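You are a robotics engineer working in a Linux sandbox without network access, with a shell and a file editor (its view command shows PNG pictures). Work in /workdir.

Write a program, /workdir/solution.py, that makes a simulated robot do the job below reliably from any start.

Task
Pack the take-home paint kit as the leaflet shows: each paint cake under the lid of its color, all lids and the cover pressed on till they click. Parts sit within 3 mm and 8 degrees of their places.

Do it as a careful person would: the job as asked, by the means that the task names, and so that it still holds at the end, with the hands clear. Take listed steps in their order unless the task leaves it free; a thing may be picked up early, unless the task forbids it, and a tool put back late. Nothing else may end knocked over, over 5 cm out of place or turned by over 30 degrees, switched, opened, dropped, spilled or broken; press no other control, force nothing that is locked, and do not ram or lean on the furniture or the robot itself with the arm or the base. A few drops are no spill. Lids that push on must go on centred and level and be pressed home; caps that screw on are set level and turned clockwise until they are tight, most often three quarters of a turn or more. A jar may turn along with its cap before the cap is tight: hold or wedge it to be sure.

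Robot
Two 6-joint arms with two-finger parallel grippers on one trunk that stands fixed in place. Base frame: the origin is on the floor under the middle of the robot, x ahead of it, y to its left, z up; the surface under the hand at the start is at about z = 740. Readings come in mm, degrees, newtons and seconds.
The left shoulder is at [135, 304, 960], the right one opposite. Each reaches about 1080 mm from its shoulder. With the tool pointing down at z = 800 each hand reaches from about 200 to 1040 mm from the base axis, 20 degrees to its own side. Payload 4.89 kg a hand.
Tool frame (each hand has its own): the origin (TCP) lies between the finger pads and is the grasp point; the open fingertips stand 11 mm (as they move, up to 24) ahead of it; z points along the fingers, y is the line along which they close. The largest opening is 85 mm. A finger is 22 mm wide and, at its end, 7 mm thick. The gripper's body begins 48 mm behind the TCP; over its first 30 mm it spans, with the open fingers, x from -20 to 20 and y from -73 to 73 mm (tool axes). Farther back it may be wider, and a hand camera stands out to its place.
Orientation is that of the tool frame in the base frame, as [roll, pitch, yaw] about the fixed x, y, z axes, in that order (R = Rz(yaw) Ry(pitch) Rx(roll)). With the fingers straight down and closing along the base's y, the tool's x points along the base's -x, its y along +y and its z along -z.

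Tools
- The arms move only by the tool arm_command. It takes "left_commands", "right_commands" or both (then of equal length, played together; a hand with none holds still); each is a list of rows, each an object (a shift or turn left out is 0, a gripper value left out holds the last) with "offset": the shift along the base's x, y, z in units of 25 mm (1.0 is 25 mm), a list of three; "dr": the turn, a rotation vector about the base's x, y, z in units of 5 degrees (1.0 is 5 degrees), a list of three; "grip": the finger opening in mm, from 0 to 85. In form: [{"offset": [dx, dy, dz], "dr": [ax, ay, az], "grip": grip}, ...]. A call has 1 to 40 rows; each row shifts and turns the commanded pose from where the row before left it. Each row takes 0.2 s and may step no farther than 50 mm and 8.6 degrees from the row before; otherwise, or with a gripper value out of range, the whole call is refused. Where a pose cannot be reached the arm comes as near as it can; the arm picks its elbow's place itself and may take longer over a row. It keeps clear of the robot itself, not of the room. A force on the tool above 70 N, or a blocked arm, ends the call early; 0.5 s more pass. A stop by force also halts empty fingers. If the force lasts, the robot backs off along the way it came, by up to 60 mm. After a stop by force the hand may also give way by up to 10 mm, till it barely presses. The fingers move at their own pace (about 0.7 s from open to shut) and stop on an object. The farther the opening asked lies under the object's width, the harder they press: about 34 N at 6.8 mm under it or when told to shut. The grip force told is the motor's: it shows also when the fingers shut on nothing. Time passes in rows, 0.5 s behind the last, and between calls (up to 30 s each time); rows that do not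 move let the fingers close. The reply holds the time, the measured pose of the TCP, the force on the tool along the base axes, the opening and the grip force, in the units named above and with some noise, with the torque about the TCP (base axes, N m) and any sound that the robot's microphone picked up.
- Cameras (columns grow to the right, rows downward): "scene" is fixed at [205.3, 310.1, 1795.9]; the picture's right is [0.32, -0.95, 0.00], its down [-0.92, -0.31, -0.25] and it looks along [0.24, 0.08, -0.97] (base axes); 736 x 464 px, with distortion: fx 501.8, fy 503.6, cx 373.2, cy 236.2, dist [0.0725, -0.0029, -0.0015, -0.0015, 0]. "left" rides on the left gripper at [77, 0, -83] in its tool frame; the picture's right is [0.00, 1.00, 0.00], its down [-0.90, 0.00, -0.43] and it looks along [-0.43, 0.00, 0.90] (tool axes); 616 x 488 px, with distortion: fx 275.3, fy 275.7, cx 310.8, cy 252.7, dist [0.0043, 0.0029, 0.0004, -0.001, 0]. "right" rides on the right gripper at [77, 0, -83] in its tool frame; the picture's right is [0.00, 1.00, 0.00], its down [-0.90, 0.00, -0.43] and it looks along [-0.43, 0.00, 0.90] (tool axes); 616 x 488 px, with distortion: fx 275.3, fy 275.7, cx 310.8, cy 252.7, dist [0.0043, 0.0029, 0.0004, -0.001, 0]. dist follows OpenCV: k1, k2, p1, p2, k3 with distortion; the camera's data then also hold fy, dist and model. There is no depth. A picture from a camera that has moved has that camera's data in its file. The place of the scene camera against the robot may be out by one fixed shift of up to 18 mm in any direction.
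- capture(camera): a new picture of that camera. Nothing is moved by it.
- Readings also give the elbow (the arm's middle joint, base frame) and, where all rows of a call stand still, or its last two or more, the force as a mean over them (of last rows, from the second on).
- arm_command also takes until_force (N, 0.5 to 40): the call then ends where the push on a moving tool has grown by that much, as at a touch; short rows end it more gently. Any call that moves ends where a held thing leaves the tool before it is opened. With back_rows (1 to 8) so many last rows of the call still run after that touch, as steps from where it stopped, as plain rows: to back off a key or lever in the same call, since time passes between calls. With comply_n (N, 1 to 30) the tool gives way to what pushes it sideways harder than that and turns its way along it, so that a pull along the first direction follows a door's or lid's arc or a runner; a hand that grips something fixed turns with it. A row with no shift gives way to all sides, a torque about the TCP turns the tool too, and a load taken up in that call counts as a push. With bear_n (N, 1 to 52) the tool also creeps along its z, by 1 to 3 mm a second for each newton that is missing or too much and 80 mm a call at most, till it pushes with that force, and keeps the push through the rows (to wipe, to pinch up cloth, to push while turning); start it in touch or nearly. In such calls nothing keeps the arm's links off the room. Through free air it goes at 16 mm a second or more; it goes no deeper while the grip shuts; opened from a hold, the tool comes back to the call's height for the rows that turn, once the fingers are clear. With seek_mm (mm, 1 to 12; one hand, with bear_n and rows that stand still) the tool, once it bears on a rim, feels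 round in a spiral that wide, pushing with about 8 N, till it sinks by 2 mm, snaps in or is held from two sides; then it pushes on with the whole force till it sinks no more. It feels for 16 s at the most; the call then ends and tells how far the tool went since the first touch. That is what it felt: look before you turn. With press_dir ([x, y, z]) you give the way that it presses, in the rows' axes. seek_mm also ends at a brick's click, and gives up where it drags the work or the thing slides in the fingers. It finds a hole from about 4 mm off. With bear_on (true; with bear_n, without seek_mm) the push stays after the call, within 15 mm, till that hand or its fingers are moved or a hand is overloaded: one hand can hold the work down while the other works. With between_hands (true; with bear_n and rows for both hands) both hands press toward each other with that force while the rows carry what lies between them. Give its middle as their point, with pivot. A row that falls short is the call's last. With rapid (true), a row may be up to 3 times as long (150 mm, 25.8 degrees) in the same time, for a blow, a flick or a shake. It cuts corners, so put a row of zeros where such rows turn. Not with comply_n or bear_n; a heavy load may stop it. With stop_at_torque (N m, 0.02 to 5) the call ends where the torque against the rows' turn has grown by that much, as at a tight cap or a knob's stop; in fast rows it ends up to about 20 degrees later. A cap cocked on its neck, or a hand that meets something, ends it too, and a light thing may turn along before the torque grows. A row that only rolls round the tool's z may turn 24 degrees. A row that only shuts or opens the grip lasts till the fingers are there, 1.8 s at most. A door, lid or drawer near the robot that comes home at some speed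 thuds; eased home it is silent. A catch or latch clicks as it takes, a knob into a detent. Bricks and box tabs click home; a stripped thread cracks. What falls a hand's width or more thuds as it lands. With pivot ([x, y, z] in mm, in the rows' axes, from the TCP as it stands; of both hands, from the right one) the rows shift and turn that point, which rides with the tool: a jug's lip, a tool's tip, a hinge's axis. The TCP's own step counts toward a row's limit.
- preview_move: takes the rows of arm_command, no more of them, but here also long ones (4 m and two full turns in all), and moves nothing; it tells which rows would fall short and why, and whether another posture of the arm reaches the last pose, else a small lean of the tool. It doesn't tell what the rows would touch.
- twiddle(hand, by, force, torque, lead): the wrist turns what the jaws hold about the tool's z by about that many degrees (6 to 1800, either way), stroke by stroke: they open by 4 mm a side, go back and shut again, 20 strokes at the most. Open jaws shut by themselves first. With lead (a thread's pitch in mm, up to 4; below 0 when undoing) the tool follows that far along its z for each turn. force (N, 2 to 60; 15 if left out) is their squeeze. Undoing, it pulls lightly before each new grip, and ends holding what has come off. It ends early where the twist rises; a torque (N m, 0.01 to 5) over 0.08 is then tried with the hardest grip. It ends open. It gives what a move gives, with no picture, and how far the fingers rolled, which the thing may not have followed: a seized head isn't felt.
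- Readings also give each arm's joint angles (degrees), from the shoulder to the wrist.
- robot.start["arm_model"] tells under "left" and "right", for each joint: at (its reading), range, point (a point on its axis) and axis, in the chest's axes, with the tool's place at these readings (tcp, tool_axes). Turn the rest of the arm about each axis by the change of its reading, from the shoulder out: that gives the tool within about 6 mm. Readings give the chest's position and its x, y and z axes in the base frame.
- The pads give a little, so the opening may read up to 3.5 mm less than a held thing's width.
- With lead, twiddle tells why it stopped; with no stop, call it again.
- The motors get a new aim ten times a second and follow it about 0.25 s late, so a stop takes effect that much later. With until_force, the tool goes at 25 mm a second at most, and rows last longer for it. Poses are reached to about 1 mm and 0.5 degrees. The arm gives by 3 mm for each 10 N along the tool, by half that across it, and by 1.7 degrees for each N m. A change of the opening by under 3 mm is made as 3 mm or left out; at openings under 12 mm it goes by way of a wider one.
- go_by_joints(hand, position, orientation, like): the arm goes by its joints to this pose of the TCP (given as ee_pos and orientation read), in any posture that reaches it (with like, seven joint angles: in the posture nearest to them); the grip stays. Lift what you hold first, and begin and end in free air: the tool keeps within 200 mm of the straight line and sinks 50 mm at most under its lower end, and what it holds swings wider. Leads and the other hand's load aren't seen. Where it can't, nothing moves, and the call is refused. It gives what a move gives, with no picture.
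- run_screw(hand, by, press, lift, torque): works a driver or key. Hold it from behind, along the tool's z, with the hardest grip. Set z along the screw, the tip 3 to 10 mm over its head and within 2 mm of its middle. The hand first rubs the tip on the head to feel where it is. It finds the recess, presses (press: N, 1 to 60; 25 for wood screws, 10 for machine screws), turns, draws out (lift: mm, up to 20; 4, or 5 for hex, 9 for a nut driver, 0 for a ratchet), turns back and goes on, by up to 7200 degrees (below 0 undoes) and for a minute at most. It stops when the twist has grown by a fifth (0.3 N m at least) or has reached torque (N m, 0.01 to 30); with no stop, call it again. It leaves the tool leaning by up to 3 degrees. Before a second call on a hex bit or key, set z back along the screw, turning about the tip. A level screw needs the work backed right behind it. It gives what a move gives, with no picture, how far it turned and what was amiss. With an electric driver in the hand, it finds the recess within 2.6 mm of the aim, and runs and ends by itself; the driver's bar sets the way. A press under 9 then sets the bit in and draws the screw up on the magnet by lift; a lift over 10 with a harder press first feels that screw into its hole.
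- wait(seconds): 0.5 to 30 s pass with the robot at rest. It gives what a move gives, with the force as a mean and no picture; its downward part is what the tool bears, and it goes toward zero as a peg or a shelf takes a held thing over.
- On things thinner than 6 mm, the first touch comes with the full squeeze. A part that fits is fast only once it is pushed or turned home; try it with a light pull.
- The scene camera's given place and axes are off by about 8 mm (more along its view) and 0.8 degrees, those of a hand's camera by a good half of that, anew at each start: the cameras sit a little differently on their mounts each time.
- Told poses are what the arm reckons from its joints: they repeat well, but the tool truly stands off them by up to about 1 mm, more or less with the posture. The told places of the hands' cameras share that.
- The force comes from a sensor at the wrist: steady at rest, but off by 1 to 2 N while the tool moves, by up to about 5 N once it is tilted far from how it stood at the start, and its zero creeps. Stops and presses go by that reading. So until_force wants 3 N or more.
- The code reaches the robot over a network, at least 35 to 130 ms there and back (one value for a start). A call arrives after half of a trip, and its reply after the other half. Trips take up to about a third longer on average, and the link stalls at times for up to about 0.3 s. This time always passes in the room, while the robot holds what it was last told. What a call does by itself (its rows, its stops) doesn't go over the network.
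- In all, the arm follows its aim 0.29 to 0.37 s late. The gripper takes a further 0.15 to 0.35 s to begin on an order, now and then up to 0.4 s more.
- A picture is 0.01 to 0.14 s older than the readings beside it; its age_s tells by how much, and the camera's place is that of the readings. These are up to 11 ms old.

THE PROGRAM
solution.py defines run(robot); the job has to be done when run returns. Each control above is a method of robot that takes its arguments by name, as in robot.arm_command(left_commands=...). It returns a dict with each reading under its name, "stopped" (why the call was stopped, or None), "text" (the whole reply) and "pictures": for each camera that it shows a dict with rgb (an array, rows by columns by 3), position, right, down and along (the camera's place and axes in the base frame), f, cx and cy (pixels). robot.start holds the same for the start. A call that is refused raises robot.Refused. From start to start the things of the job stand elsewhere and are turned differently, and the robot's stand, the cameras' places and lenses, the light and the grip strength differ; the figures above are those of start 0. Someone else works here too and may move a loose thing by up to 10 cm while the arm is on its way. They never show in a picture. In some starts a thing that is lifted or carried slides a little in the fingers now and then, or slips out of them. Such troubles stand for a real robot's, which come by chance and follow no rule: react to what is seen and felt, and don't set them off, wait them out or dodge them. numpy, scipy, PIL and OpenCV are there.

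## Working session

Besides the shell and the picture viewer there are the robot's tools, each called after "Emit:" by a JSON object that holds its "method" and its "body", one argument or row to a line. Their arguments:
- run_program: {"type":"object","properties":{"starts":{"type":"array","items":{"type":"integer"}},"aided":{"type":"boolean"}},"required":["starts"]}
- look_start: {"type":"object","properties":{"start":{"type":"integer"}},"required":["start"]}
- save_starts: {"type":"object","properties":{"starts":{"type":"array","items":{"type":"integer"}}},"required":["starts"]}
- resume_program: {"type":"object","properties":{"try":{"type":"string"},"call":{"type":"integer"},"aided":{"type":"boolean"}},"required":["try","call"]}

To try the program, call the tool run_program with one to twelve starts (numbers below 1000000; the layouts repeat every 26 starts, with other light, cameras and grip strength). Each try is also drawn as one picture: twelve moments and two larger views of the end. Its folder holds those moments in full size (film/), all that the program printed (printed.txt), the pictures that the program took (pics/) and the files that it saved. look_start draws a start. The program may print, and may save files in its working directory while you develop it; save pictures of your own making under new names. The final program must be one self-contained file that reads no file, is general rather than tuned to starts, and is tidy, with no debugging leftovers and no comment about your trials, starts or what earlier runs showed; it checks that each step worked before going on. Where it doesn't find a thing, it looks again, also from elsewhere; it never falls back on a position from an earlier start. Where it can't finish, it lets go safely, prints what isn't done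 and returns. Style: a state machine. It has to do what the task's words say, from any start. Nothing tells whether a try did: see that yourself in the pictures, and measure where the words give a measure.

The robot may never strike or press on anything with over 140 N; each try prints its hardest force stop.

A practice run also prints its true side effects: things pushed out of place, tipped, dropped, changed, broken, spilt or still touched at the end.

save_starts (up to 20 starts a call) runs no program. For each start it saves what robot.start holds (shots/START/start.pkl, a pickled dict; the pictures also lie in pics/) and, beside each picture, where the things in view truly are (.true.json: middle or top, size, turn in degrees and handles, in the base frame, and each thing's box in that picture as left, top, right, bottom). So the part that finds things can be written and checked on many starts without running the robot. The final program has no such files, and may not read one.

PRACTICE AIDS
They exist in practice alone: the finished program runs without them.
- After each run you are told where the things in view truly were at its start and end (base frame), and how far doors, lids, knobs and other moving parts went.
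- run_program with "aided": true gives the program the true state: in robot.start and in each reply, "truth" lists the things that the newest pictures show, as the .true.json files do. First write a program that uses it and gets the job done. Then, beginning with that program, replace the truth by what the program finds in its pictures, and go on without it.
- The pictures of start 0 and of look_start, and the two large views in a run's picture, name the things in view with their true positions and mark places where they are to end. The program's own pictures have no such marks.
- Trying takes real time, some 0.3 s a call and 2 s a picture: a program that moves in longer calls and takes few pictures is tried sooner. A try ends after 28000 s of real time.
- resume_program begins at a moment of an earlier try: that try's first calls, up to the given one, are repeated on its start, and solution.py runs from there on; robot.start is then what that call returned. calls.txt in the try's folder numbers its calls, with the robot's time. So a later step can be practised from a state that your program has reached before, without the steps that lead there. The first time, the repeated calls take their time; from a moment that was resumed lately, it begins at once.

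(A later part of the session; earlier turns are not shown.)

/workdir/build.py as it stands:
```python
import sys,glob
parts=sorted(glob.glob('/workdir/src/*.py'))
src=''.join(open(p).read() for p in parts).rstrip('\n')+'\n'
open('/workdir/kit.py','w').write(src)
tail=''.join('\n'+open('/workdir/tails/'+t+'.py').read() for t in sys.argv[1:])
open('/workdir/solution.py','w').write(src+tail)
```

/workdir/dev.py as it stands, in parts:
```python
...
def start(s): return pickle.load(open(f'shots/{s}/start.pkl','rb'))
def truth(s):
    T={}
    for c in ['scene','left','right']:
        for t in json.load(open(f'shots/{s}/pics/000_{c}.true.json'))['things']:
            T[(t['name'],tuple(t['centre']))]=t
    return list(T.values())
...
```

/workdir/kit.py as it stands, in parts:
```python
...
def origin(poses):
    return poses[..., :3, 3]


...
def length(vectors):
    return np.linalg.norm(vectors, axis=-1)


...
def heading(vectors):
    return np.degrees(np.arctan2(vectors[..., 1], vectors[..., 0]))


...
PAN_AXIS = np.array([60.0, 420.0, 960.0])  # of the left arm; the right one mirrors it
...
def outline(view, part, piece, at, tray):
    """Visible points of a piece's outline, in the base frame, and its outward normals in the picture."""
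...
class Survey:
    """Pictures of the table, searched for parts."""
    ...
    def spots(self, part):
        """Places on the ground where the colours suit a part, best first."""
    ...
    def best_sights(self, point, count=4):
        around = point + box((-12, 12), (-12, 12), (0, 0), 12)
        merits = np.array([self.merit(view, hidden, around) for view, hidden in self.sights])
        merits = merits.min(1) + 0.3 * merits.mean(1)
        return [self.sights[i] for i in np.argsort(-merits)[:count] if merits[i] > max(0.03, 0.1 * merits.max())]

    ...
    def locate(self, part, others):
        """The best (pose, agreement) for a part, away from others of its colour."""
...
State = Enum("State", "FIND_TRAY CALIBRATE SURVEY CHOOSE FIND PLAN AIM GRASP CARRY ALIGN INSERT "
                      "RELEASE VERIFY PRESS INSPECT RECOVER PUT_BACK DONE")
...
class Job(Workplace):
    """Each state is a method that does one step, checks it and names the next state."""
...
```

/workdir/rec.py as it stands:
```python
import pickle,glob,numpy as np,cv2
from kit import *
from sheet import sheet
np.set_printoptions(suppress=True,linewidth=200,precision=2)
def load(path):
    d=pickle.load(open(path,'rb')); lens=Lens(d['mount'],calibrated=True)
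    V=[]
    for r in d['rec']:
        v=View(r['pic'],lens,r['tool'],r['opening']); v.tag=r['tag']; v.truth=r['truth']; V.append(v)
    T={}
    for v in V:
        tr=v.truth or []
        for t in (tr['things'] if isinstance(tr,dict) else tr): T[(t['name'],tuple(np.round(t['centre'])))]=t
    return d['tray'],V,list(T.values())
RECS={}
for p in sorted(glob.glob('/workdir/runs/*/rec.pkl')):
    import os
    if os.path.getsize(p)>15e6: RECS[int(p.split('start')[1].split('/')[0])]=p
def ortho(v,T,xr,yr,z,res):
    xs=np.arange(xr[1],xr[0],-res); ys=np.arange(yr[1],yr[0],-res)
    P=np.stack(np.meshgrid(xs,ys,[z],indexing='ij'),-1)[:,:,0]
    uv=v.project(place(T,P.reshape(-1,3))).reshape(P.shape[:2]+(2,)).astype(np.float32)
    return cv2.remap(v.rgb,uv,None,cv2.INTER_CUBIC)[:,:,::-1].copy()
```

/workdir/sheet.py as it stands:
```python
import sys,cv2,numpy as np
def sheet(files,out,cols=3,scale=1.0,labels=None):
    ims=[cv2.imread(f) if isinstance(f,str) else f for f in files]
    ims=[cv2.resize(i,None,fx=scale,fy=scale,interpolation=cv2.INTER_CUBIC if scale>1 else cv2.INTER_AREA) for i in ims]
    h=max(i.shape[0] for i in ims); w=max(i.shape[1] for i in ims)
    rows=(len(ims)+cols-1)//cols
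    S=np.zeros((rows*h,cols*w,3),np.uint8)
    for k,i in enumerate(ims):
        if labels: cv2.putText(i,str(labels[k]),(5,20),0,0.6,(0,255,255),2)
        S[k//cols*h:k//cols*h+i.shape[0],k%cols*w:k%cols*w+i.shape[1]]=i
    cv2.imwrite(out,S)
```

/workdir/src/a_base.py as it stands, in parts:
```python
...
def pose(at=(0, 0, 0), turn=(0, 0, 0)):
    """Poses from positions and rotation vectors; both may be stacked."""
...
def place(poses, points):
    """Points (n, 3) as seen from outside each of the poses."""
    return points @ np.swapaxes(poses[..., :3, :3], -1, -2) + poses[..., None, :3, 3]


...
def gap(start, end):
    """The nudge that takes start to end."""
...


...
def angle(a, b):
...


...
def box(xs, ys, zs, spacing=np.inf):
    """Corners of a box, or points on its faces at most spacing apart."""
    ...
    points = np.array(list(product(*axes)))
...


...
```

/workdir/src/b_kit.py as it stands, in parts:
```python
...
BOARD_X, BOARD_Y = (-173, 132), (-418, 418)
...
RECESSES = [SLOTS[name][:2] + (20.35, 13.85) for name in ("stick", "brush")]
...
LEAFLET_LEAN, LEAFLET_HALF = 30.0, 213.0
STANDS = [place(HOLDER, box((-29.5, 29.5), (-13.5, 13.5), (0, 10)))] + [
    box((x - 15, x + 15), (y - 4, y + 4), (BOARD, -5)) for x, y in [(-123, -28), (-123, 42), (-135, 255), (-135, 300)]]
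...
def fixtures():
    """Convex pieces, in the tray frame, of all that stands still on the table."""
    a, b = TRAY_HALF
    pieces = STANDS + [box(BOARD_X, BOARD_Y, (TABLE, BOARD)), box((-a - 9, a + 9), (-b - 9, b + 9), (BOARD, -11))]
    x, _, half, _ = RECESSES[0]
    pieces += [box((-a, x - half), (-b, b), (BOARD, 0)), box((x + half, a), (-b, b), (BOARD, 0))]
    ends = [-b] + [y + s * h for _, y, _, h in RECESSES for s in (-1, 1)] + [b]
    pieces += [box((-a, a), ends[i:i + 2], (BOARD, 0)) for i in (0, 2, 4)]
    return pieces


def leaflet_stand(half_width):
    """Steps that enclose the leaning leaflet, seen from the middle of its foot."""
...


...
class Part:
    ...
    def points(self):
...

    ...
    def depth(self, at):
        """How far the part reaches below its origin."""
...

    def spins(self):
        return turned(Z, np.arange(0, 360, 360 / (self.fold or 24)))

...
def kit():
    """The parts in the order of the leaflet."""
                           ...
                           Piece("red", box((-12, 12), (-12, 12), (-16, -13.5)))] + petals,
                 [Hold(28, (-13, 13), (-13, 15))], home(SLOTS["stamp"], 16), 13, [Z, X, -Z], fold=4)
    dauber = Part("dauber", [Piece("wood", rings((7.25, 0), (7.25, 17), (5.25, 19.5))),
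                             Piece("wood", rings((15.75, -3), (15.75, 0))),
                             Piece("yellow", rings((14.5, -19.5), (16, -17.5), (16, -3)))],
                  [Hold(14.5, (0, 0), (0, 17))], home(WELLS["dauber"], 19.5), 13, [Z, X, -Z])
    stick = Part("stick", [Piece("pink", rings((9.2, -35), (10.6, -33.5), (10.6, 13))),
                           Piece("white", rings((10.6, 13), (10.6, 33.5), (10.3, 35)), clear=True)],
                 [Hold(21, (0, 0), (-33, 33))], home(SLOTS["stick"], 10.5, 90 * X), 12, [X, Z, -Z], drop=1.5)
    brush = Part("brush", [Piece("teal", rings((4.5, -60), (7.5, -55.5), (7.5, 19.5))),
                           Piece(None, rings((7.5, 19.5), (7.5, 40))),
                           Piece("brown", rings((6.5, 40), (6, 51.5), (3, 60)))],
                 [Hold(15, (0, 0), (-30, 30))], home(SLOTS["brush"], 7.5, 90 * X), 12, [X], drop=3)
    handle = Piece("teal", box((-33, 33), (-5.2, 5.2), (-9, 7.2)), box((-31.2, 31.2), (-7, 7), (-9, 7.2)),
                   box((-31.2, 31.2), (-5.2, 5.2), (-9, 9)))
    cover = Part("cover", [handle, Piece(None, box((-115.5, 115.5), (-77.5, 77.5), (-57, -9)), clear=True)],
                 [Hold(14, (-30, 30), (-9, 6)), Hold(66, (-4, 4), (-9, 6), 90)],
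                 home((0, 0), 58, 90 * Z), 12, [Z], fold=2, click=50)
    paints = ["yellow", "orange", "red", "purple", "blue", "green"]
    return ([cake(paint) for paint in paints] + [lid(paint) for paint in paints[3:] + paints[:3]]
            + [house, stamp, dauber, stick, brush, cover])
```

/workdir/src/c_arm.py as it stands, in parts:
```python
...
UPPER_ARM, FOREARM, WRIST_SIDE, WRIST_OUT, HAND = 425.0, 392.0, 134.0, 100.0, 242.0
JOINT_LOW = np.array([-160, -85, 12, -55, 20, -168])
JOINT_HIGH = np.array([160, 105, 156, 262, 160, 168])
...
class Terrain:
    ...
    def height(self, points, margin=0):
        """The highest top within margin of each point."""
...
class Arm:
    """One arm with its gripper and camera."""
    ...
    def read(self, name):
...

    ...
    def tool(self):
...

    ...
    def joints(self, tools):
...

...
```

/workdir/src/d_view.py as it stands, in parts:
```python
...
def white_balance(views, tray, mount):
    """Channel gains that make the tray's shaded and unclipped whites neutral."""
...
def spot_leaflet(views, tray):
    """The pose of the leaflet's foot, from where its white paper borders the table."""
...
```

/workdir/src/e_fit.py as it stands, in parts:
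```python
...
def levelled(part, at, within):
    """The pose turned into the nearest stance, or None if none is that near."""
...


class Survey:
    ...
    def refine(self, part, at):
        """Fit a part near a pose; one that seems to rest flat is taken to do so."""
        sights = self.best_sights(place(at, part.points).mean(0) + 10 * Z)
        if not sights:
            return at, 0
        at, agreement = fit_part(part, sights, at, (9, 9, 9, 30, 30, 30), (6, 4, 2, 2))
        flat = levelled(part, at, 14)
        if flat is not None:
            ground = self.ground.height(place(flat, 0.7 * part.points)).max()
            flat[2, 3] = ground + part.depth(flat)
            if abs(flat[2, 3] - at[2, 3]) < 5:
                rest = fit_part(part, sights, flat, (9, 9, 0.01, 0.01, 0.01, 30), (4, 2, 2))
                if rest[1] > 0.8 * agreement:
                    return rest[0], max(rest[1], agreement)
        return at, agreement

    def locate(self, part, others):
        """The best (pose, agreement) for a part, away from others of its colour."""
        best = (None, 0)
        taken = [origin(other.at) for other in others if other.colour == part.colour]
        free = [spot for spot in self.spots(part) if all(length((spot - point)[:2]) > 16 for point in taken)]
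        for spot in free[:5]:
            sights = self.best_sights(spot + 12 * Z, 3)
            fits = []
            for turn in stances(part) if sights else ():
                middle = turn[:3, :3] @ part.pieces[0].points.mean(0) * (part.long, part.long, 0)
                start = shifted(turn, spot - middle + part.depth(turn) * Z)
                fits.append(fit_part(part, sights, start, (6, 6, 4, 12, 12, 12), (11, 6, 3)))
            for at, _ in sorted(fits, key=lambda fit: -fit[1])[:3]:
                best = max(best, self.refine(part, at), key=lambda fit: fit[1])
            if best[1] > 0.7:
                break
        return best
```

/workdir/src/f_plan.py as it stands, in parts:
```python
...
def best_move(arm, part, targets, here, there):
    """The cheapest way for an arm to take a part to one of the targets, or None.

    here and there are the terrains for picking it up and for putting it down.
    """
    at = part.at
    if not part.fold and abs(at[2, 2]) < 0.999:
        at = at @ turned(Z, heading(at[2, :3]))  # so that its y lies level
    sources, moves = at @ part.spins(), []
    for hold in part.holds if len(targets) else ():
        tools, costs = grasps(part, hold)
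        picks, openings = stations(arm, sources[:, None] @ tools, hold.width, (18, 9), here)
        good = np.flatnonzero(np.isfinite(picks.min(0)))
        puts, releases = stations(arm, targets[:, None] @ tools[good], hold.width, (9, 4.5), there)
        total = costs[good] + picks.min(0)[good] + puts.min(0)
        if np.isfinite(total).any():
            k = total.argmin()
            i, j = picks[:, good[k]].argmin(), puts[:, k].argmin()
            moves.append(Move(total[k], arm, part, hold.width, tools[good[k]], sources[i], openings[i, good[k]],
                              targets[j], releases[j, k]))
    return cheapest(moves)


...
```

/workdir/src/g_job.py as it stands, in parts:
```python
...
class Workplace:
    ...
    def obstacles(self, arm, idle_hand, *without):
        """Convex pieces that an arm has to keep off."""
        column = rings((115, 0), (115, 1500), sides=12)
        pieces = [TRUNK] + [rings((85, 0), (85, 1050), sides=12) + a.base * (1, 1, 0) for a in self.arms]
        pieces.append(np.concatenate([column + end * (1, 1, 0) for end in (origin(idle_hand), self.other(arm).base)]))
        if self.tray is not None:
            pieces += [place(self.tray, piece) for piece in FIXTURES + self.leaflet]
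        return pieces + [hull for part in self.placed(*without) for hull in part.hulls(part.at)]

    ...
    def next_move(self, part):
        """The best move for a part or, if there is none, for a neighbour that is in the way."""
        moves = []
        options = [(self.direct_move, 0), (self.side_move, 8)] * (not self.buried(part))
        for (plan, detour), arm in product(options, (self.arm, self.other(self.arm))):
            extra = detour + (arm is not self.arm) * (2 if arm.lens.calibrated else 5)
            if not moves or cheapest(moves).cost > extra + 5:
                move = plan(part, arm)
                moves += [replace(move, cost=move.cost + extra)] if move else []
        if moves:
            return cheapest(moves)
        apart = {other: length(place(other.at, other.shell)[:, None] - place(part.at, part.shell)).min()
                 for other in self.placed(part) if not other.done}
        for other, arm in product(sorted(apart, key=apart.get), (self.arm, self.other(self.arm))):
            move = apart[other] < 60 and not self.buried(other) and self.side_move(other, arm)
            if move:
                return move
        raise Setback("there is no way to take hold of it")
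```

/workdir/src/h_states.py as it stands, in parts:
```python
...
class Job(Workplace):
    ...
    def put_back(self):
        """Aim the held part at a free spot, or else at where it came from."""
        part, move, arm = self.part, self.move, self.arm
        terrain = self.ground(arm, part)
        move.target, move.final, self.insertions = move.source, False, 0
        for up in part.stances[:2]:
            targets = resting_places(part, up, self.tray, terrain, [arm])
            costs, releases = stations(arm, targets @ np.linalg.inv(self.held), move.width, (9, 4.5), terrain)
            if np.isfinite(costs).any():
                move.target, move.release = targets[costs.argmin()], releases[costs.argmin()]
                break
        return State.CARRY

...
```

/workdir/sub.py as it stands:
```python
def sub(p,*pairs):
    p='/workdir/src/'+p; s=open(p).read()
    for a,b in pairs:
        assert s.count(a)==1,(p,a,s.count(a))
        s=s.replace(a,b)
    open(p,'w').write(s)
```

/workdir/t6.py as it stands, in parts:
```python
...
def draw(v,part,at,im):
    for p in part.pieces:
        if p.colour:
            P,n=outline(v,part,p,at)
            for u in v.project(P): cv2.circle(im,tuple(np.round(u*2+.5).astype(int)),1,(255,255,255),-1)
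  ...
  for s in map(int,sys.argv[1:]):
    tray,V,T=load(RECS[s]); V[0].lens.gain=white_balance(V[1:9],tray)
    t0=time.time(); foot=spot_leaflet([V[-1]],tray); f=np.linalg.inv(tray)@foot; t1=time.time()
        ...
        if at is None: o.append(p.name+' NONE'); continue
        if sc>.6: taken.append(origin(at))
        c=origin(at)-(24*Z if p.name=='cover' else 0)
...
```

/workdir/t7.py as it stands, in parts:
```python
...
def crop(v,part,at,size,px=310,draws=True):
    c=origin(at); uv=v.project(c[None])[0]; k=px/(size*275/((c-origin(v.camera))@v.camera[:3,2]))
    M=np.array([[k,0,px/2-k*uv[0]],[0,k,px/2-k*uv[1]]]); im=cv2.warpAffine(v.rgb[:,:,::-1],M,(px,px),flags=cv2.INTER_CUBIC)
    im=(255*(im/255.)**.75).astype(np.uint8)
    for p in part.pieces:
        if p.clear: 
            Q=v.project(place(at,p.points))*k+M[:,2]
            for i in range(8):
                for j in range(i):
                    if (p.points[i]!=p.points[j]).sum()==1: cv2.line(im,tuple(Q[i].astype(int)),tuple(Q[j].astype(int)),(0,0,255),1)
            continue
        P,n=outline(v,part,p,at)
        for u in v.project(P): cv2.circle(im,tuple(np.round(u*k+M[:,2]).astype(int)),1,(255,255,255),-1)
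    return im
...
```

```bash
cd /workdir && ls runs/011_start1 runs/011_start1/pics | head -30; ls runs/011_start1/pics | wc -l; du -sh runs; df -h . | tail -1; head -c 600 runs/011_start1/calls.txt
python - <<'E'
from sub import sub
sub('b_kit.py',("    x, _, half, _ = RECESSES[0]\n","    x, half = RECESSES[0][0], RECESSES[0][2] + 1  # the finger recesses may be grazed\n"),("[X, Z, -Z], drop=1.5)","[X, Z, -Z], drop=2.5)"),("[X], drop=3)","[X], drop=4.5)"))
sub('f_plan.py',("hold.width, (9, 4.5), there)","hold.width, (9, 4), there)"))
sub('h_states.py',("move.width, (9, 4.5), terrain)","move.width, (9, 4), terrain)"))
sub('g_job.py',("(self.side_move, 8)]","(self.side_move, 12)]"))
E
python build.py; python p1.py 0 1 2 3 4 5 6 7 8 9 10 14 | grep -v "^$" | cut -c1-170
```

```text
runs/011_start1:
calls.txt
film
film.png
pics
printed.txt
rec.pkl
solution.py

runs/011_start1/pics:
000_left.json
000_left.png
000_right.json
000_right.png
000_scene.json
000_scene.png
004_left.json
004_left.png
006_left.json
006_left.png
008_left.json
008_left.png
011_left.json
011_left.png
013_left.json
013_left.png
016_left.json
016_left.png
018_left.json
018_left.png
42
485M	runs
/dev/vda        252G  2.0G   80G   3% /
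1 4.3 s arm_command
2 5.8 s arm_command
3 5.8 s capture
4 7.4 s arm_command
5 7.5 s capture
6 10.4 s arm_command
7 10.5 s capture
8 12.8 s arm_command
9 12.8 s capture
10 17.4 s arm_command
11 17.4 s capture
12 18.9 s arm_command
13 19.0 s capture
14 22.1 s arm_command
15 22.2 s capture
16 24.9 s arm_command
17 24.9 s capture
18 29.7 s arm_command
19 29.7 s capture
20 33.1 s arm_command
21 33.2 s capture
22 35.1 s arm_command
23 35.2 s capture
24 37.1 s arm_command
25 37.1 s capture
26 40.1 s arm_command
27 40.1 s capture
28 46.8 s arm_command
29 46.8 s capture
30 48.8 s arm_command
31 48.8 s 0 time 11 1.4
    green cake(90,681) l SIDE 15.1 w32 tilt 0/0 inc 0 open 18/9 el 97/123       | green cake(89,535) l 9.4 w32 tilt 44/45 inc 0 open 18/9 el 84/148          
    stamp(97,355) l SIDE 15.3 w28 tilt 7/15 inc 0 open 18/9 el 151/103          | stamp(89,580) l 7.2 w28 tilt 44/45 inc 0 open 18/9 el 140/123              
    stick(89,514) l SIDE 16.2 w21 tilt 0/0 inc 0 open 18/9 el 124/108           | stick(89,603) l 8.3 w21 tilt 0/0 inc 0 open 18/4 el 111/139                
    brush(89,351) l 7.3 w15 tilt 7/7 inc 0 open 18/9 el 151/135                
1 time 9 0.8
    purple lid(52,391) l 8.9 w37 tilt 0/52 inc 0 open 18/9 el 149/148           | stick(90,572) l 8.3 w21 tilt 0/0 inc 0 open 18/4 el 117/140                
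    brush(78,336) l SIDE 17.1 w15 tilt 3/14 inc 0 open 18/9 el 155/98           | brush(89,605) l 7.6 w15 tilt 0/0 inc 0 open 18/9 el 111/137                
2 time 10 0.9
    green cake(90,710) l SIDE 19.4 w32 tilt 37/52 inc 0 open 18/9 el 76/119     | stick(89,951) l 10.3 w21 tilt 15/15 inc 0 open 18/4 el 36/74               
    brush(89,713) l SIDE 20.7 w15 tilt 7/7 inc 0 open 9/9 el 89/77              | brush(89,760) l 7.5 w15 tilt 0/0 inc 0 open 18/9 el 80/71                  
3 time 8 0.7
    red cake(84,879) r 15.4 w32 tilt 39/45 inc 0 open 18/9 el 146/42            | green cake(90,1002) r 15.1 w32 tilt 52/37 inc 0 open 18/9 el 109/39        
    green lid(32,974) l 7.2 w37 tilt 20/52 inc 0 open 18/9 el 40/76             | stick(90,844) l 8.0 w21 tilt 0/0 inc 0 open 18/4 el 59/65                  
    brush(89,739) l 7.0 w15 tilt 0/0 inc 0 open 18/9 el 85/53                   | cover(10,1063) l 8.6 w66 tilt 47/37 inc 1 open 18/9 el 20/79               
4 time 7 0.6
    orange cake(0,1033) l 7.5 w32 tilt 30/29 inc 0 open 18/9 el 29/64           | blue cake(0,1011) l 6.6 w32 tilt 30/29 inc 0 open 18/9 el 39/64            
    green cake(0,1064) l 9.1 w32 tilt 37/37 inc 0 open 18/9 el 23/86            | purple lid(0,1027) l 8.3 w37 tilt 29/29 inc 0 open 18/9 el 31/77           
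    blue lid(0,1113) r 11.6 w37 tilt 22/22 inc 0 open 18/9 el 71/38             | yellow lid(0,1007) l 7.4 w37 tilt 22/22 inc 0 open 18/9 el 29/58           
    orange lid(32,913) l 7.1 w37 tilt 12/22 inc 8 open 18/9 el 42/47            | red lid(0,1170) r 14.4 w37 tilt 37/37 inc 0 open 18/9 el 64/28             
    stamp(90,1179) r 15.1 w28 tilt 37/52 inc 0 open 18/9 el 26/71               | stick(90,706) l SIDE 15.3 w21 tilt 0/0 inc 0 open 18/9 el 91/93            
    stick(89,699) l SIDE 15.3 w21 tilt 0/0 inc 0 open 18/9 el 93/93             | stick(89,699) l SIDE 15.3 w21 tilt 0/0 inc 0 open 18/9 el 93/93            
    brush(90,886) l 7.4 w15 tilt 0/0 inc 0 open 18/9 el 44/64                  
5 time 9 0.8
    purple cake(90,903) l SIDE 20.6 w32 tilt 30/59 inc 0 open 18/9 el 53/39     | stick(89,968) l 10.2 w21 tilt 15/15 inc 0 open 18/4 el 36/67               
    brush(89,742) l 7.5 w15 tilt 0/0 inc 0 open 18/9 el 84/64                  
6 time 8 0.8
    red cake(90,629) l 9.7 w32 tilt 52/37 inc 0 open 18/9 el 134/72             | purple cake(90,588) l 10.1 w32 tilt 45/45 inc 0 open 18/9 el 140/63        
    stick(90,929) l 8.6 w21 tilt 7/7 inc 0 open 18/4 el 40/73                   | brush(90,733) l 7.8 w15 tilt 0/0 inc 0 open 18/9 el 86/66                  
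7 time 25 6.1
    yellow cake(91,1004) r 14.6 w32 tilt 46/45 inc 0 open 18/9 el 61/81         | dauber(0,709) l SIDE 3.8 w14 tilt 0/0 inc 0 open 18/9 el 90/64             
    blue cake FAIL                                                              | purple lid(26,979) l 6.8 w37 tilt 18/45 inc 0 open 18/9 el 37/78           
    green lid FAIL                                                              | house(0,825) l SIDE 3.1 w6 tilt 0/0 inc 0 open 18/9 el 63/91               
    yellow lid FAIL                                                             | orange lid(33,675) l 7.2 w37 tilt 3/37 inc 0 open 18/9 el 97/50            
    stick(90,1018) l SIDE 18.1 w21 tilt 22/22 inc 0 open 18/9 el 29/110         | stick(89,715) l SIDE 15.3 w21 tilt 0/0 inc 0 open 18/9 el 90/90            
    stick(89,715) l SIDE 15.3 w21 tilt 0/0 inc 0 open 18/9 el 90/90             | brush FAIL                                                                 
    cover(24,760) l 7.5 w66 tilt 2/22 inc 0 open 18/9 el 78/74                 
8 time 10 0.9
    stick(89,430) l 8.4 w21 tilt 0/0 inc 0 open 18/4 el 142/139                 | brush(90,387) l 7.3 w15 tilt 0/0 inc 0 open 18/9 el 150/134                
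9 time 9 0.8
    orange cake(89,637) l 10.3 w32 tilt 44/45 inc 0 open 18/9 el 133/44         | green cake(89,642) l 10.3 w32 tilt 44/45 inc 0 open 18/9 el 132/49         
    green lid(36,745) l 6.6 w37 tilt 14/22 inc 0 open 18/9 el 94/43             | brush(91,790) l SIDE 4.8 w15 tilt 1/0 inc 0 open 18/9 el 74/72             
    yellow lid(0,837) l 6.7 w37 tilt 22/22 inc 0 open 18/9 el 73/59             | stick(90,879) l 10.7 w21 tilt 14/15 inc 0 open 18/4 el 54/58               
    brush(89,817) l 7.5 w15 tilt 0/0 inc 0 open 18/9 el 66/54                   | cover FAIL                                                                 
10 time 8 0.8
    purple cake(89,1004) r 13.8 w32 tilt 52/37 inc 0 open 18/9 el 59/87         | blue cake(30,982) l 9.0 w32 tilt 14/45 inc 0 open 18/9 el 27/85            
    stick(73,794) l 10.2 w21 tilt 1/14 inc 0 open 18/4 el 75/73                 | brush(89,632) l 7.3 w15 tilt 0/0 inc 0 open 18/9 el 107/64                 
14 time 7 0.8
    red cake(28,699) l 7.3 w32 tilt 1/29 inc 0 open 18/9 el 94/30               | purple lid(0,988) l 6.5 w37 tilt 22/22 inc 0 open 18/9 el 39/58            
    green lid(0,1012) l 7.9 w37 tilt 22/22 inc 0 open 18/9 el 22/45             | orange lid(0,766) l 7.0 w37 tilt 22/22 inc 0 open 18/9 el 97/33            
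    stick(89,990) l 14.9 w21 tilt 15/0 inc 14 open 9/4 el 25/51                 | brush(89,817) l SIDE 16.7 w15 tilt 0/0 inc 0 open 18/9 el 71/80            
    brush(89,781) l 7.7 w15 tilt 7/7 inc 0 open 18/9 el 67/42                   | cover(10,1070) l 10.6 w66 tilt 55/45 inc 0 open 18/9 el 13/72              
```

```bash
cd /workdir && python - <<'E'
from kit import *
import dev,pickle
np.set_printoptions(suppress=True,linewidth=200,precision=1)
F=pickle.load(open('found.pkl','rb'))
names=set()
for s in range(26):
    T=dev.truth(s); names|={t['name'] for t in T}
    c=[t for t in T if 'cover' in t['name']]
    far=sorted([(round(length((np.array(t['centre'])-PAN_AXIS)[:2])),round(length((np.array(t['centre'])-PAN_AXIS*(1,-1,1))[:2])),t['name'].split()[-1]) for t in T],key=lambda a:-min(a[:2]))[:2]
    f=F.get((s,'cover'))
    print(s,[(t['centre'],t['yaw'],round(length((np.array(t['centre'])-PAN_AXIS)[:2]))) for t in c], '' if f is None else (origin(f),round(heading(f[:3,0])),round(length((origin(f)-PAN_AXIS)[:2])),origin(np.linalg.inv(F[s,'tray'])@f),round(heading((np.linalg.inv(F[s,'tray'])@f)[:3,0]))),far)
print(names)
print([j['range'] for j in dev.start(0)['arm_model']['left']['joints']] if 'joints' in dev.start(0)['arm_model']['left'] else dev.start(0)['arm_model']['left'])
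E
```

```text
0 [] (array([551.7, 804.1, 808. ]), 178, 624, array([ 45.3, 308.7,  38.9]), 178) [(647, 883, 'cake'), (593, 766, 'cake')]
1 [] (array([570.8, 867.2, 803.4]), 162, 679, array([ 68.1, 373.1,  34.9]), 161) [(650, 745, 'cake'), (600, 791, 'cake')]
2 [] (array([1043.6,  277.2,  806.2]), 52, 994, array([ 36.1, 339.2,  37.9]), 97) [(930, 1042, 'stick'), (885, 794, 'dauber')]
3 [] (array([1107.2,  316.5,  808.5]), 55, 1052, array([  3.7, 362.9,  39.1]), 100) [(831, 1083, 'house'), (818, 1191, 'stick')]
4 [] (array([890.3, 454.6, 807.5]), 91, 831, array([ 33.7, 360.3,  37.4]), 91) [(992, 1003, 'cake'), (1152, 935, 'lid')]
5 [] (array([1051.4,  216.2,  810.3]), 149, 1012, array([ 36.8, 351.7,  39. ]), -166) [(950, 1003, 'stick'), (777, 983, 'house')]
6 [] (array([1028. ,  286.1,  808.1]), 45, 977, array([ 20.2, 285.2,  38.9]), 90) [(909, 1253, 'stick'), (791, 1080, 'house')]
7 [] (array([731.4, 124.1, 760.6]), 45, 734, array([-126. ,   11. ,   -7.3]), 90) [(1000, 1075, 'stick'), (803, 1033, 'house')]
8 [] (array([529.9, 866.9, 807.3]), 0, 648, array([ 26.7, 319.9,  39. ]), 0) [(601, 818, 'lid'), (563, 868, 'cake')]
9 [] (array([1123.9,  282.4,  807. ]), 106, 1073, array([ 41. , 348.7,  38.4]), 151) [(857, 1170, 'stick'), (831, 1082, 'house')]
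10 [] (array([1044.3,  252.1,  807. ]), 82, 999, array([  5. , 373. ,  38.4]), 127) [(777, 983, 'house'), (769, 1044, 'stick')]
11 []  [(883, 1219, 'stick'), (895, 848, 'stamp')]
12 []  [(598, 767, 'cake'), (580, 1363, 'stick')]
13 []  [(900, 1081, 'stick'), (821, 988, 'house')]
14 [] (array([1100.3,  216.6,  807.6]), 46, 1060, array([ 19.5, 284.4,  38.9]), 91) [(969, 1241, 'stick'), (873, 1088, 'house')]
15 []  [(628, 735, 'cake'), (602, 702, 'stamp')]
16 []  [(989, 886, 'cake'), (821, 988, 'house')]
17 []  [(936, 1267, 'stick'), (831, 1082, 'house')]
18 []  [(885, 1135, 'stick'), (821, 988, 'house')]
19 []  [(948, 1310, 'stick'), (937, 969, 'cake')]
20 []  [(906, 884, 'cake'), (884, 1242, 'stick')]
21 []  [(612, 745, 'cake'), (596, 903, 'stamp')]
22 []  [(897, 1313, 'stick'), (785, 1129, 'house')]
23 []  [(924, 1086, 'stick'), (753, 1080, 'house')]
24 []  [(573, 828, 'lid'), (557, 1012, 'cake')]
25 []  [(900, 1221, 'stick'), (894, 829, 'dauber')]
{'flower stamp', 'paint lid', 'kit brush', 'paint dauber', 'paint cake', 'paste stick', 'wooden house'}
{'at': [-32.93, -27.18, 0.0, 130.2, 103.21, 89.99, -32.87], 'range': [[-170.0, 170.0], [-95.0, 112.0], [0.0, 0.0], [2.0, 164.0], [-66.0, 273.0], [-170.0, 170.0], [-175.0, 175.0]], 'point': [[60.0, 420.0, 0.0], [135.0, 304.2, 0.0], [135.0, 304.2, 0.0], [-99.1, 308.6, 378.1], [221.4, 516.2, 289.7], [290.5, 409.6, 289.7], [374.7, 464.1, 190.1]], 'axis': [[0.0, 0.0, -1.0], [-0.5436, 0.8394, 0.0], [0.0, 0.0, 0.0], [-0.5436, 0.8394, 0.0], [0.5436, -0.8394, 0.0], [0.8394, 0.5435, 0.0032], [-0.0028, -0.0016, 1.0]], 'slides': [False, False, False, False, False, False, False], 'tcp': [375.1, 464.3, 48.0], 'tool_axes': [[-1.0, -0.0011, -0.0028], [-0.0011, 1.0, 0.0016], [0.0028, 0.0016, -1.0]]}
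```

```bash
cd /workdir && python - <<'E'
from sub import sub
sub('b_kit.py',("RECESSES[0][2] + 1  #","RECESSES[0][2] + 2  #"))
s=open('t6.py').read()
s=s.replace("white_balance(V[1:9],tray)","white_balance(V[1:9],tray,V[0].lens.mount)").replace("if sc>.6: taken.append(origin(at))","if sc>.4: p.at=at; taken.append(p)")
open('t6.py','w').write(s)
s=open('t7.py').read()
s=s.replace("if p.clear: ","if p.colour is None and not p.opaque:").replace("outline(v,part,p,at)","outline(v,part,p,at,None)")
open('t7.py','w').write(s)
E
python build.py; cat > b1.py <<'E'
from rec import *
from t7 import crop
I=[]
for s in (0,7,9):
    tray,V,T=load(RECS[s]); V[0].lens.gain=white_balance(V[1:9],tray,V[0].lens.mount)
    foot=spot_leaflet(V[9:-1],tray)
    S=Survey(V[:-1],tray,[place(foot,p) for p in leaflet_stand(LEAFLET_HALF)],[])
    p=[q for q in kit() if q.name=='brush'][0]
    t=[t for t in T if 'brush' in t['name']][0]
    print(s,t['centre'],t['yaw'],t['tilt'],[x for x in S.spots(p)])
    at,sc=S.locate(p,[]); print(origin(at),heading(at[:3,2]),sc)
    for v,h in S.best_sights(origin(at),3): I.append(crop(v,p,at,220))
sheet(I,'v/a.png',3)
E
python b1.py
```

```text
0 [369.0, 322.0, 759.0] -14.0 0 [array([354.44, 328.37, 750.64]), array([567.36, 811.41, 751.  ])]
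[370.84 322.48 758.48] -13.643357419744262 0.7667627354252551
7 [725.0, 117.0, 765.0] -135.0 0 [array([1081.57,  255.83,  749.9 ]), array([731.37, 122.67, 750.01])]
[752.48 143.53 762.93] 45.86621418645511 0.45986317130666476
9 [760.0, 152.0, 765.0] -135.0 0 [array([1182.8 ,  300.28,  749.31]), array([767.04, 160.22, 750.6 ]), array([1337.65,  366.05,  738.5 ])]
[787.85 180.5  763.73] 45.15235764459943 0.4823797711484078
```

View /workdir/v/a.png

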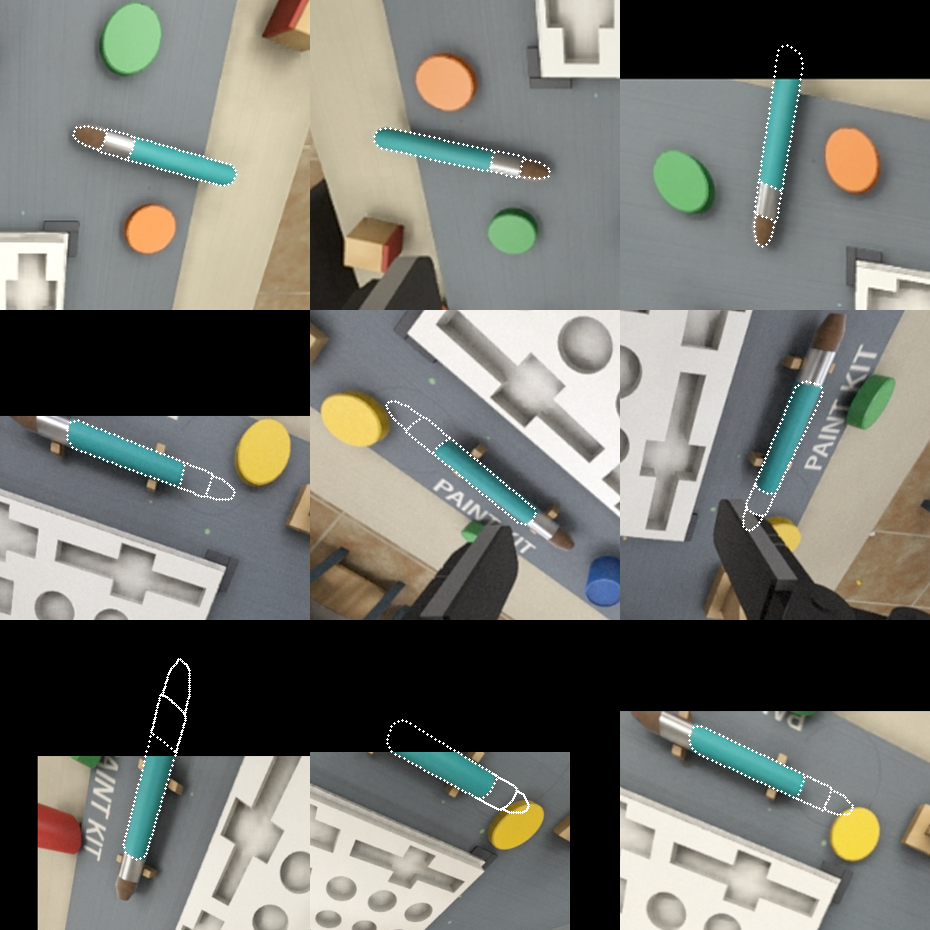

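```bash
cd /workdir && python - <<'E'
from sub import sub
sub('e_fit.py',("""        flat = levelled(part, at, 14)
        if flat is not None:
            ground = self.ground.height(place(flat, 0.7 * part.points)).max()
            flat[2, 3] = ground + part.depth(flat)
            if abs(flat[2, 3] - at[2, 3]) < 5:
""","""        if at[2, 3] - part.depth(at) < self.ground.level - 6:
            agreement = 0
        flat = levelled(part, at, 14)
        if flat is not None:
            ground = self.ground.height(place(flat, 0.7 * part.points)).max()
            flat[2, 3] = ground + part.depth(flat)
            if abs(flat[2, 3] - at[2, 3]) < 5 or not agreement:
"""),
("""            for at, _ in sorted(fits, key=lambda fit: -fit[1])[:3]:
                best = max(best, self.refine(part, at), key=lambda fit: fit[1])
""","""            for at, _ in sorted(fits, key=lambda fit: -fit[1])[:3]:
                fit = self.refine(part, at)
                other = [self.refine(part, part.reversed(fit[0]))] if len(part.pieces) > 1 else []
                best = max(best, fit, *other, key=lambda fit: fit[1])
"""))
sub('b_kit.py',("    def spins(self):",'''    def reversed(self, at):
        """The pose with the ends of the first piece swapped."""
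        zs = self.pieces[0].points[:, 2]
        return at @ pose((zs.min() + zs.max()) * Z, 180 * X)

    def spins(self):'''))
sub('c_arm.py',("JOINT_LOW = np.array([-160, -85, 12,","JOINT_LOW = np.array([-160, -85, 8,"))
E
cat > tails/log.py <<'E'
import pickle,time,os,traceback
np.set_printoptions(suppress=True,linewidth=200,precision=1)
LOG=open('log.txt','w',buffering=1); REC=[]; N=[0]; G={}
def log(*a): print('%4d %5.0f'%(N[0],G['job'].arm.readings['t']),*a,file=LOG)
def _truth(part):
    T=G.get('truth') or []; T=T['things'] if isinstance(T,dict) else T
    T=[t for t in T if part.name.split()[-1] in t['name']]
    if not T or part.at is None: return ''
    t=min(T,key=lambda t:length(origin(part.at)-t['centre']))
    return 'TRUE d=%s tilt %d'%(origin(part.at)-t['centre'],t['tilt'])
_fe=fit_either
def fit_either(part,sights,start,firm,loose,tray=None):
    a=fit_part(part,sights,start,firm,(4,2,2),tray); r=_fe(part,sights,start,firm,loose,tray)
    R=np.kron(np.eye(2),sights[0][0].tool[:3,:3].T) if np.ndim(firm)==2 else np.eye(6)
    log('     fit',part.name,'%.2f'%a[1],R@gap(start,a[0]),*(('LOOSE %.2f'%r[1],R@gap(start,r[0])) if r[1]>a[1]+.01 else ()))
    return r
_ft=fit_tray
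def fit_tray(view,tray,doubt,reaches,cover=()):
    r=_ft(view,tray,doubt,reaches,cover)
    if G['state']=='align': log('     tray',len(r[1][0]),gap(tray,r[0]))
    return r
_fp=fit_part
def fit_part(part,sights,start,doubt,reaches,tray=None):
    r=_fp(part,sights,start,doubt,reaches,tray)
    if G['state']=='aim': log('     aim %.2f'%r[1],gap(start,r[0]))
    return r
_loc=Survey.locate
def _locate(s,part,others):
    r=_loc(s,part,others); log('     locate',part.name,'%.2f'%r[1],*(() if r[0] is None else (origin(r[0]),'tilt %d'%angle(r[0][:3,2],Z)))); return r
Survey.locate=_locate
_look=Arm.look
def look(arm):
    v=_look(arm); j=G['job']
    REC.append(dict(n=N[0],side=arm.side,tool=v.tool,opening=v.opening,state=G['state'],part=j.part.name,at={p.name:p.at for p in j.parts},done=[p.name for p in j.parts if p.done],tray=j.tray,held=j.held,truth=G.get('truth'),lens=(arm.lens.mount,arm.lens.gain),leaflet=j.leaflet[0]))
    return v
Arm.look=look
def _wrap(name):
    f=getattr(Job,name)
    def g(j):
        G['state']=name; t=time.time()
        try: r=f(j)
        except Exception as e:
            log('!!',name,j.part.name,repr(e)[:200]); G['notes'].append('%d %s %s: %s'%(N[0],name,j.part.name,str(e)[:70])); raise
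        m=j.move; x=''
        if name=='plan' and r is State.AIM:
            a,b=m.source@m.grasp,m.target@m.grasp
            x='%s%s %.1f w%d tilt %d/%d inc %d open %d/%d el %d/%d'%(m.arm.side[0],'' if m.final else ' SIDE',m.cost,m.width,angle(a[:3,2],-Z),angle(b[:3,2],-Z),abs(angle(a[:3,1],Z)-90),m.opening-m.width,m.release-m.width,m.arm.joints(a)[2],m.arm.joints(b)[2])
            if not m.final: G['notes'].append('%d side %s'%(N[0],j.part.name))
        if name=='grasp': x='opening %.1f'%j.arm.opening
        if name=='insert':
            x='rest %s'%gap(m.target@np.linalg.inv(j.held),j.arm.tool)
            if r is State.CARRY: G['notes'].append('%d stuck %s'%(N[0],j.part.name))
        if name in('aim','verify') or (name=='find' and time.time()-t>1): x='at %s tilt %d '%(origin(j.part.at),angle(j.part.at[:3,2],Z))+_truth(j.part) if j.part.at is not None else ''
        if name=='calibrate': x='%s %s %.1f %s'%(j.arm.side,origin(j.tray),heading(j.tray[:3,0]),j.arm.lens.mount)
        if x or name in('recover','survey','inspect','put_back','press'): log(name,j.part.name,'->',r.name,x)
        return r
    setattr(Job,name,g)
for _s in State:
    if _s is not State.DONE: _wrap(_s.name.lower())
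def run(robot):
    t0=time.time(); G['notes']=[]
    class R:
        def __getattr__(s,k):
            f=getattr(robot,k)
            if k in('start','Refused'): return f
            def g(**kw):
                r=f(**kw); N[0]+=1
                if r.get('truth'): G['truth']=r['truth']
                side=G['job'].arm.side
                if k=='arm_command' and (r['stopped'] or r.get('heard') or 'bear_n' in kw):
                    log('       ',{a:b for a,b in kw.items() if 'commands' not in a and a!='press_dir'},str(r['stopped'])[:130],r.get('heard',''),'z',r[side+'_ee_pos'][2],'F',r[side+'_wrist_force'],r['text'][:300] if 'seek_mm' in kw else '')
                return r
            return g
    job=G['job']=Job(R())
    try: job.run()
    except Exception: traceback.print_exc(file=LOG); raise
    finally:
        pickle.dump(REC,open('views.pkl','wb'))
        print('t',round(job.arm.readings['t']),'real',round(time.time()-t0),'; '.join(G['notes'])[:600])
E
python build.py; python t6.py 0 1 3 7 9 14 | cut -c1-230; python build.py log
```

```text
0 [0.96 1.   1.11] [199. -14. -30.] -3.5 (array([197., -12.]), np.float64(-3.5)) 0.1 0.4
  purple lid   0.85 [  0.0  -0.0  -0.0]  26/  0 0.1s | house        0.00 [  1.5   0.4   9.0]   0/  0 0.0s | stamp        0.54 [  1.6   0.1  -1.3]  90/ 90 4.3s
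  dauber       0.53 [  1.7   0.4  -0.5]   0/  0 2.0s | cover        0.65 [  0.0   0.0   0.0] 174/ -1 0.4s
1 [0.99 1.   1.02] [181. -78. -30.] 1.5 (array([179., -72.]), np.float64(1.0)) 0.1 0.4
  blue cake    0.67 [ -0.4  -0.7  -1.5]   0/  0 0.3s | purple lid   0.61 [ -1.2  -1.7  -2.8]  51/  0 0.1s | blue lid     0.65 [ -0.7  -1.9  -1.5]   0/  0 0.1s
  house        0.00 [ -1.5  -1.8  -1.5]   0/  0 0.0s | stamp        0.59 [ -1.2  -2.0  -2.4]  28/ 26 3.7s | dauber       0.57 [ -0.8  -0.5  -1.0]   0/  0 1.8s
  brush        0.64 [ -1.2  -2.1  -2.7]  78/ 14 0.7s
3 [0.96 1.   1.05] [173.   6. -30.] -3.5 (array([173.,   8.]), np.float64(-3.5)) 0.1 0.4
  house        0.23 [  4.4  -5.0   9.4]   0/  0 0.0s | dauber       0.62 [  0.3  -1.9  -0.1]   0/  0 1.8s
7 [0.97 1.   1.03] [153.   2. -30.] -0.0 (array([153.,   0.]), np.float64(-0.0)) 0.1 0.4
  green cake   0.70 [ -0.5  -1.0  -4.0]  26/ 29 0.1s | purple lid   0.77 [ -0.1  -2.2  -4.2]  26/ 26 0.1s | orange lid   0.84 [ -0.8  -1.3  -3.3]  33/ 34 0.1s
  house        0.00 [ -0.3  -1.2  -2.1]   0/  0 0.0s | dauber       0.54 [  0.1  -1.0  -1.6]   0/  0 2.1s
9 [0.96 1.   1.1 ] [175. -12. -30.] -1.0 (array([175., -10.]), np.float64(-1.5)) 0.1 0.4
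  green cake   0.68 [ -0.2   1.5  -1.5]  90/ 90 0.3s | house        0.64 [ -0.0   1.2  -0.9]   1/  0 0.0s | dauber       0.57 [ -0.5   1.9  -1.0]   0/  0 1.7s
14 [0.93 1.   1.08] [193. -64. -30.] -0.5 (array([191., -64.]), np.float64(-0.0)) 0.1 0.4
  house        0.61 [  1.4   0.8  -1.9]   1/  0 0.0s | dauber       0.65 [  1.1   1.3  -0.8]   0/  0 1.8s | brush        0.80 [  1.6   0.9  -0.8]  89/ 18 0.4s
```

```bash
cd /workdir && python - <<'E'
from sub import sub
sub('e_fit.py',("""        if at[2, 3] - part.depth(at) < self.ground.level - 6:
            agreement = 0
""","""        sunk = at[2, 3] - part.depth(at) < self.ground.level - 6
        agreement *= not sunk
"""),("< 5 or not agreement:","< 5 or sunk:"),("if len(part.pieces) > 1 else []","if abs(fit[0][2, 2]) < 0.7 else []"))
sub('b_kit.py',("    pieces = STANDS + [box(BOARD_X","    pieces = [box(BOARD_X"),("of all that stands still on the table.","of the board and the tray."))
sub('g_job.py',("FIXTURES + self.leaflet]","FIXTURES + STANDS + self.leaflet]"))
E
python build.py log
```

```text
(no output)
```

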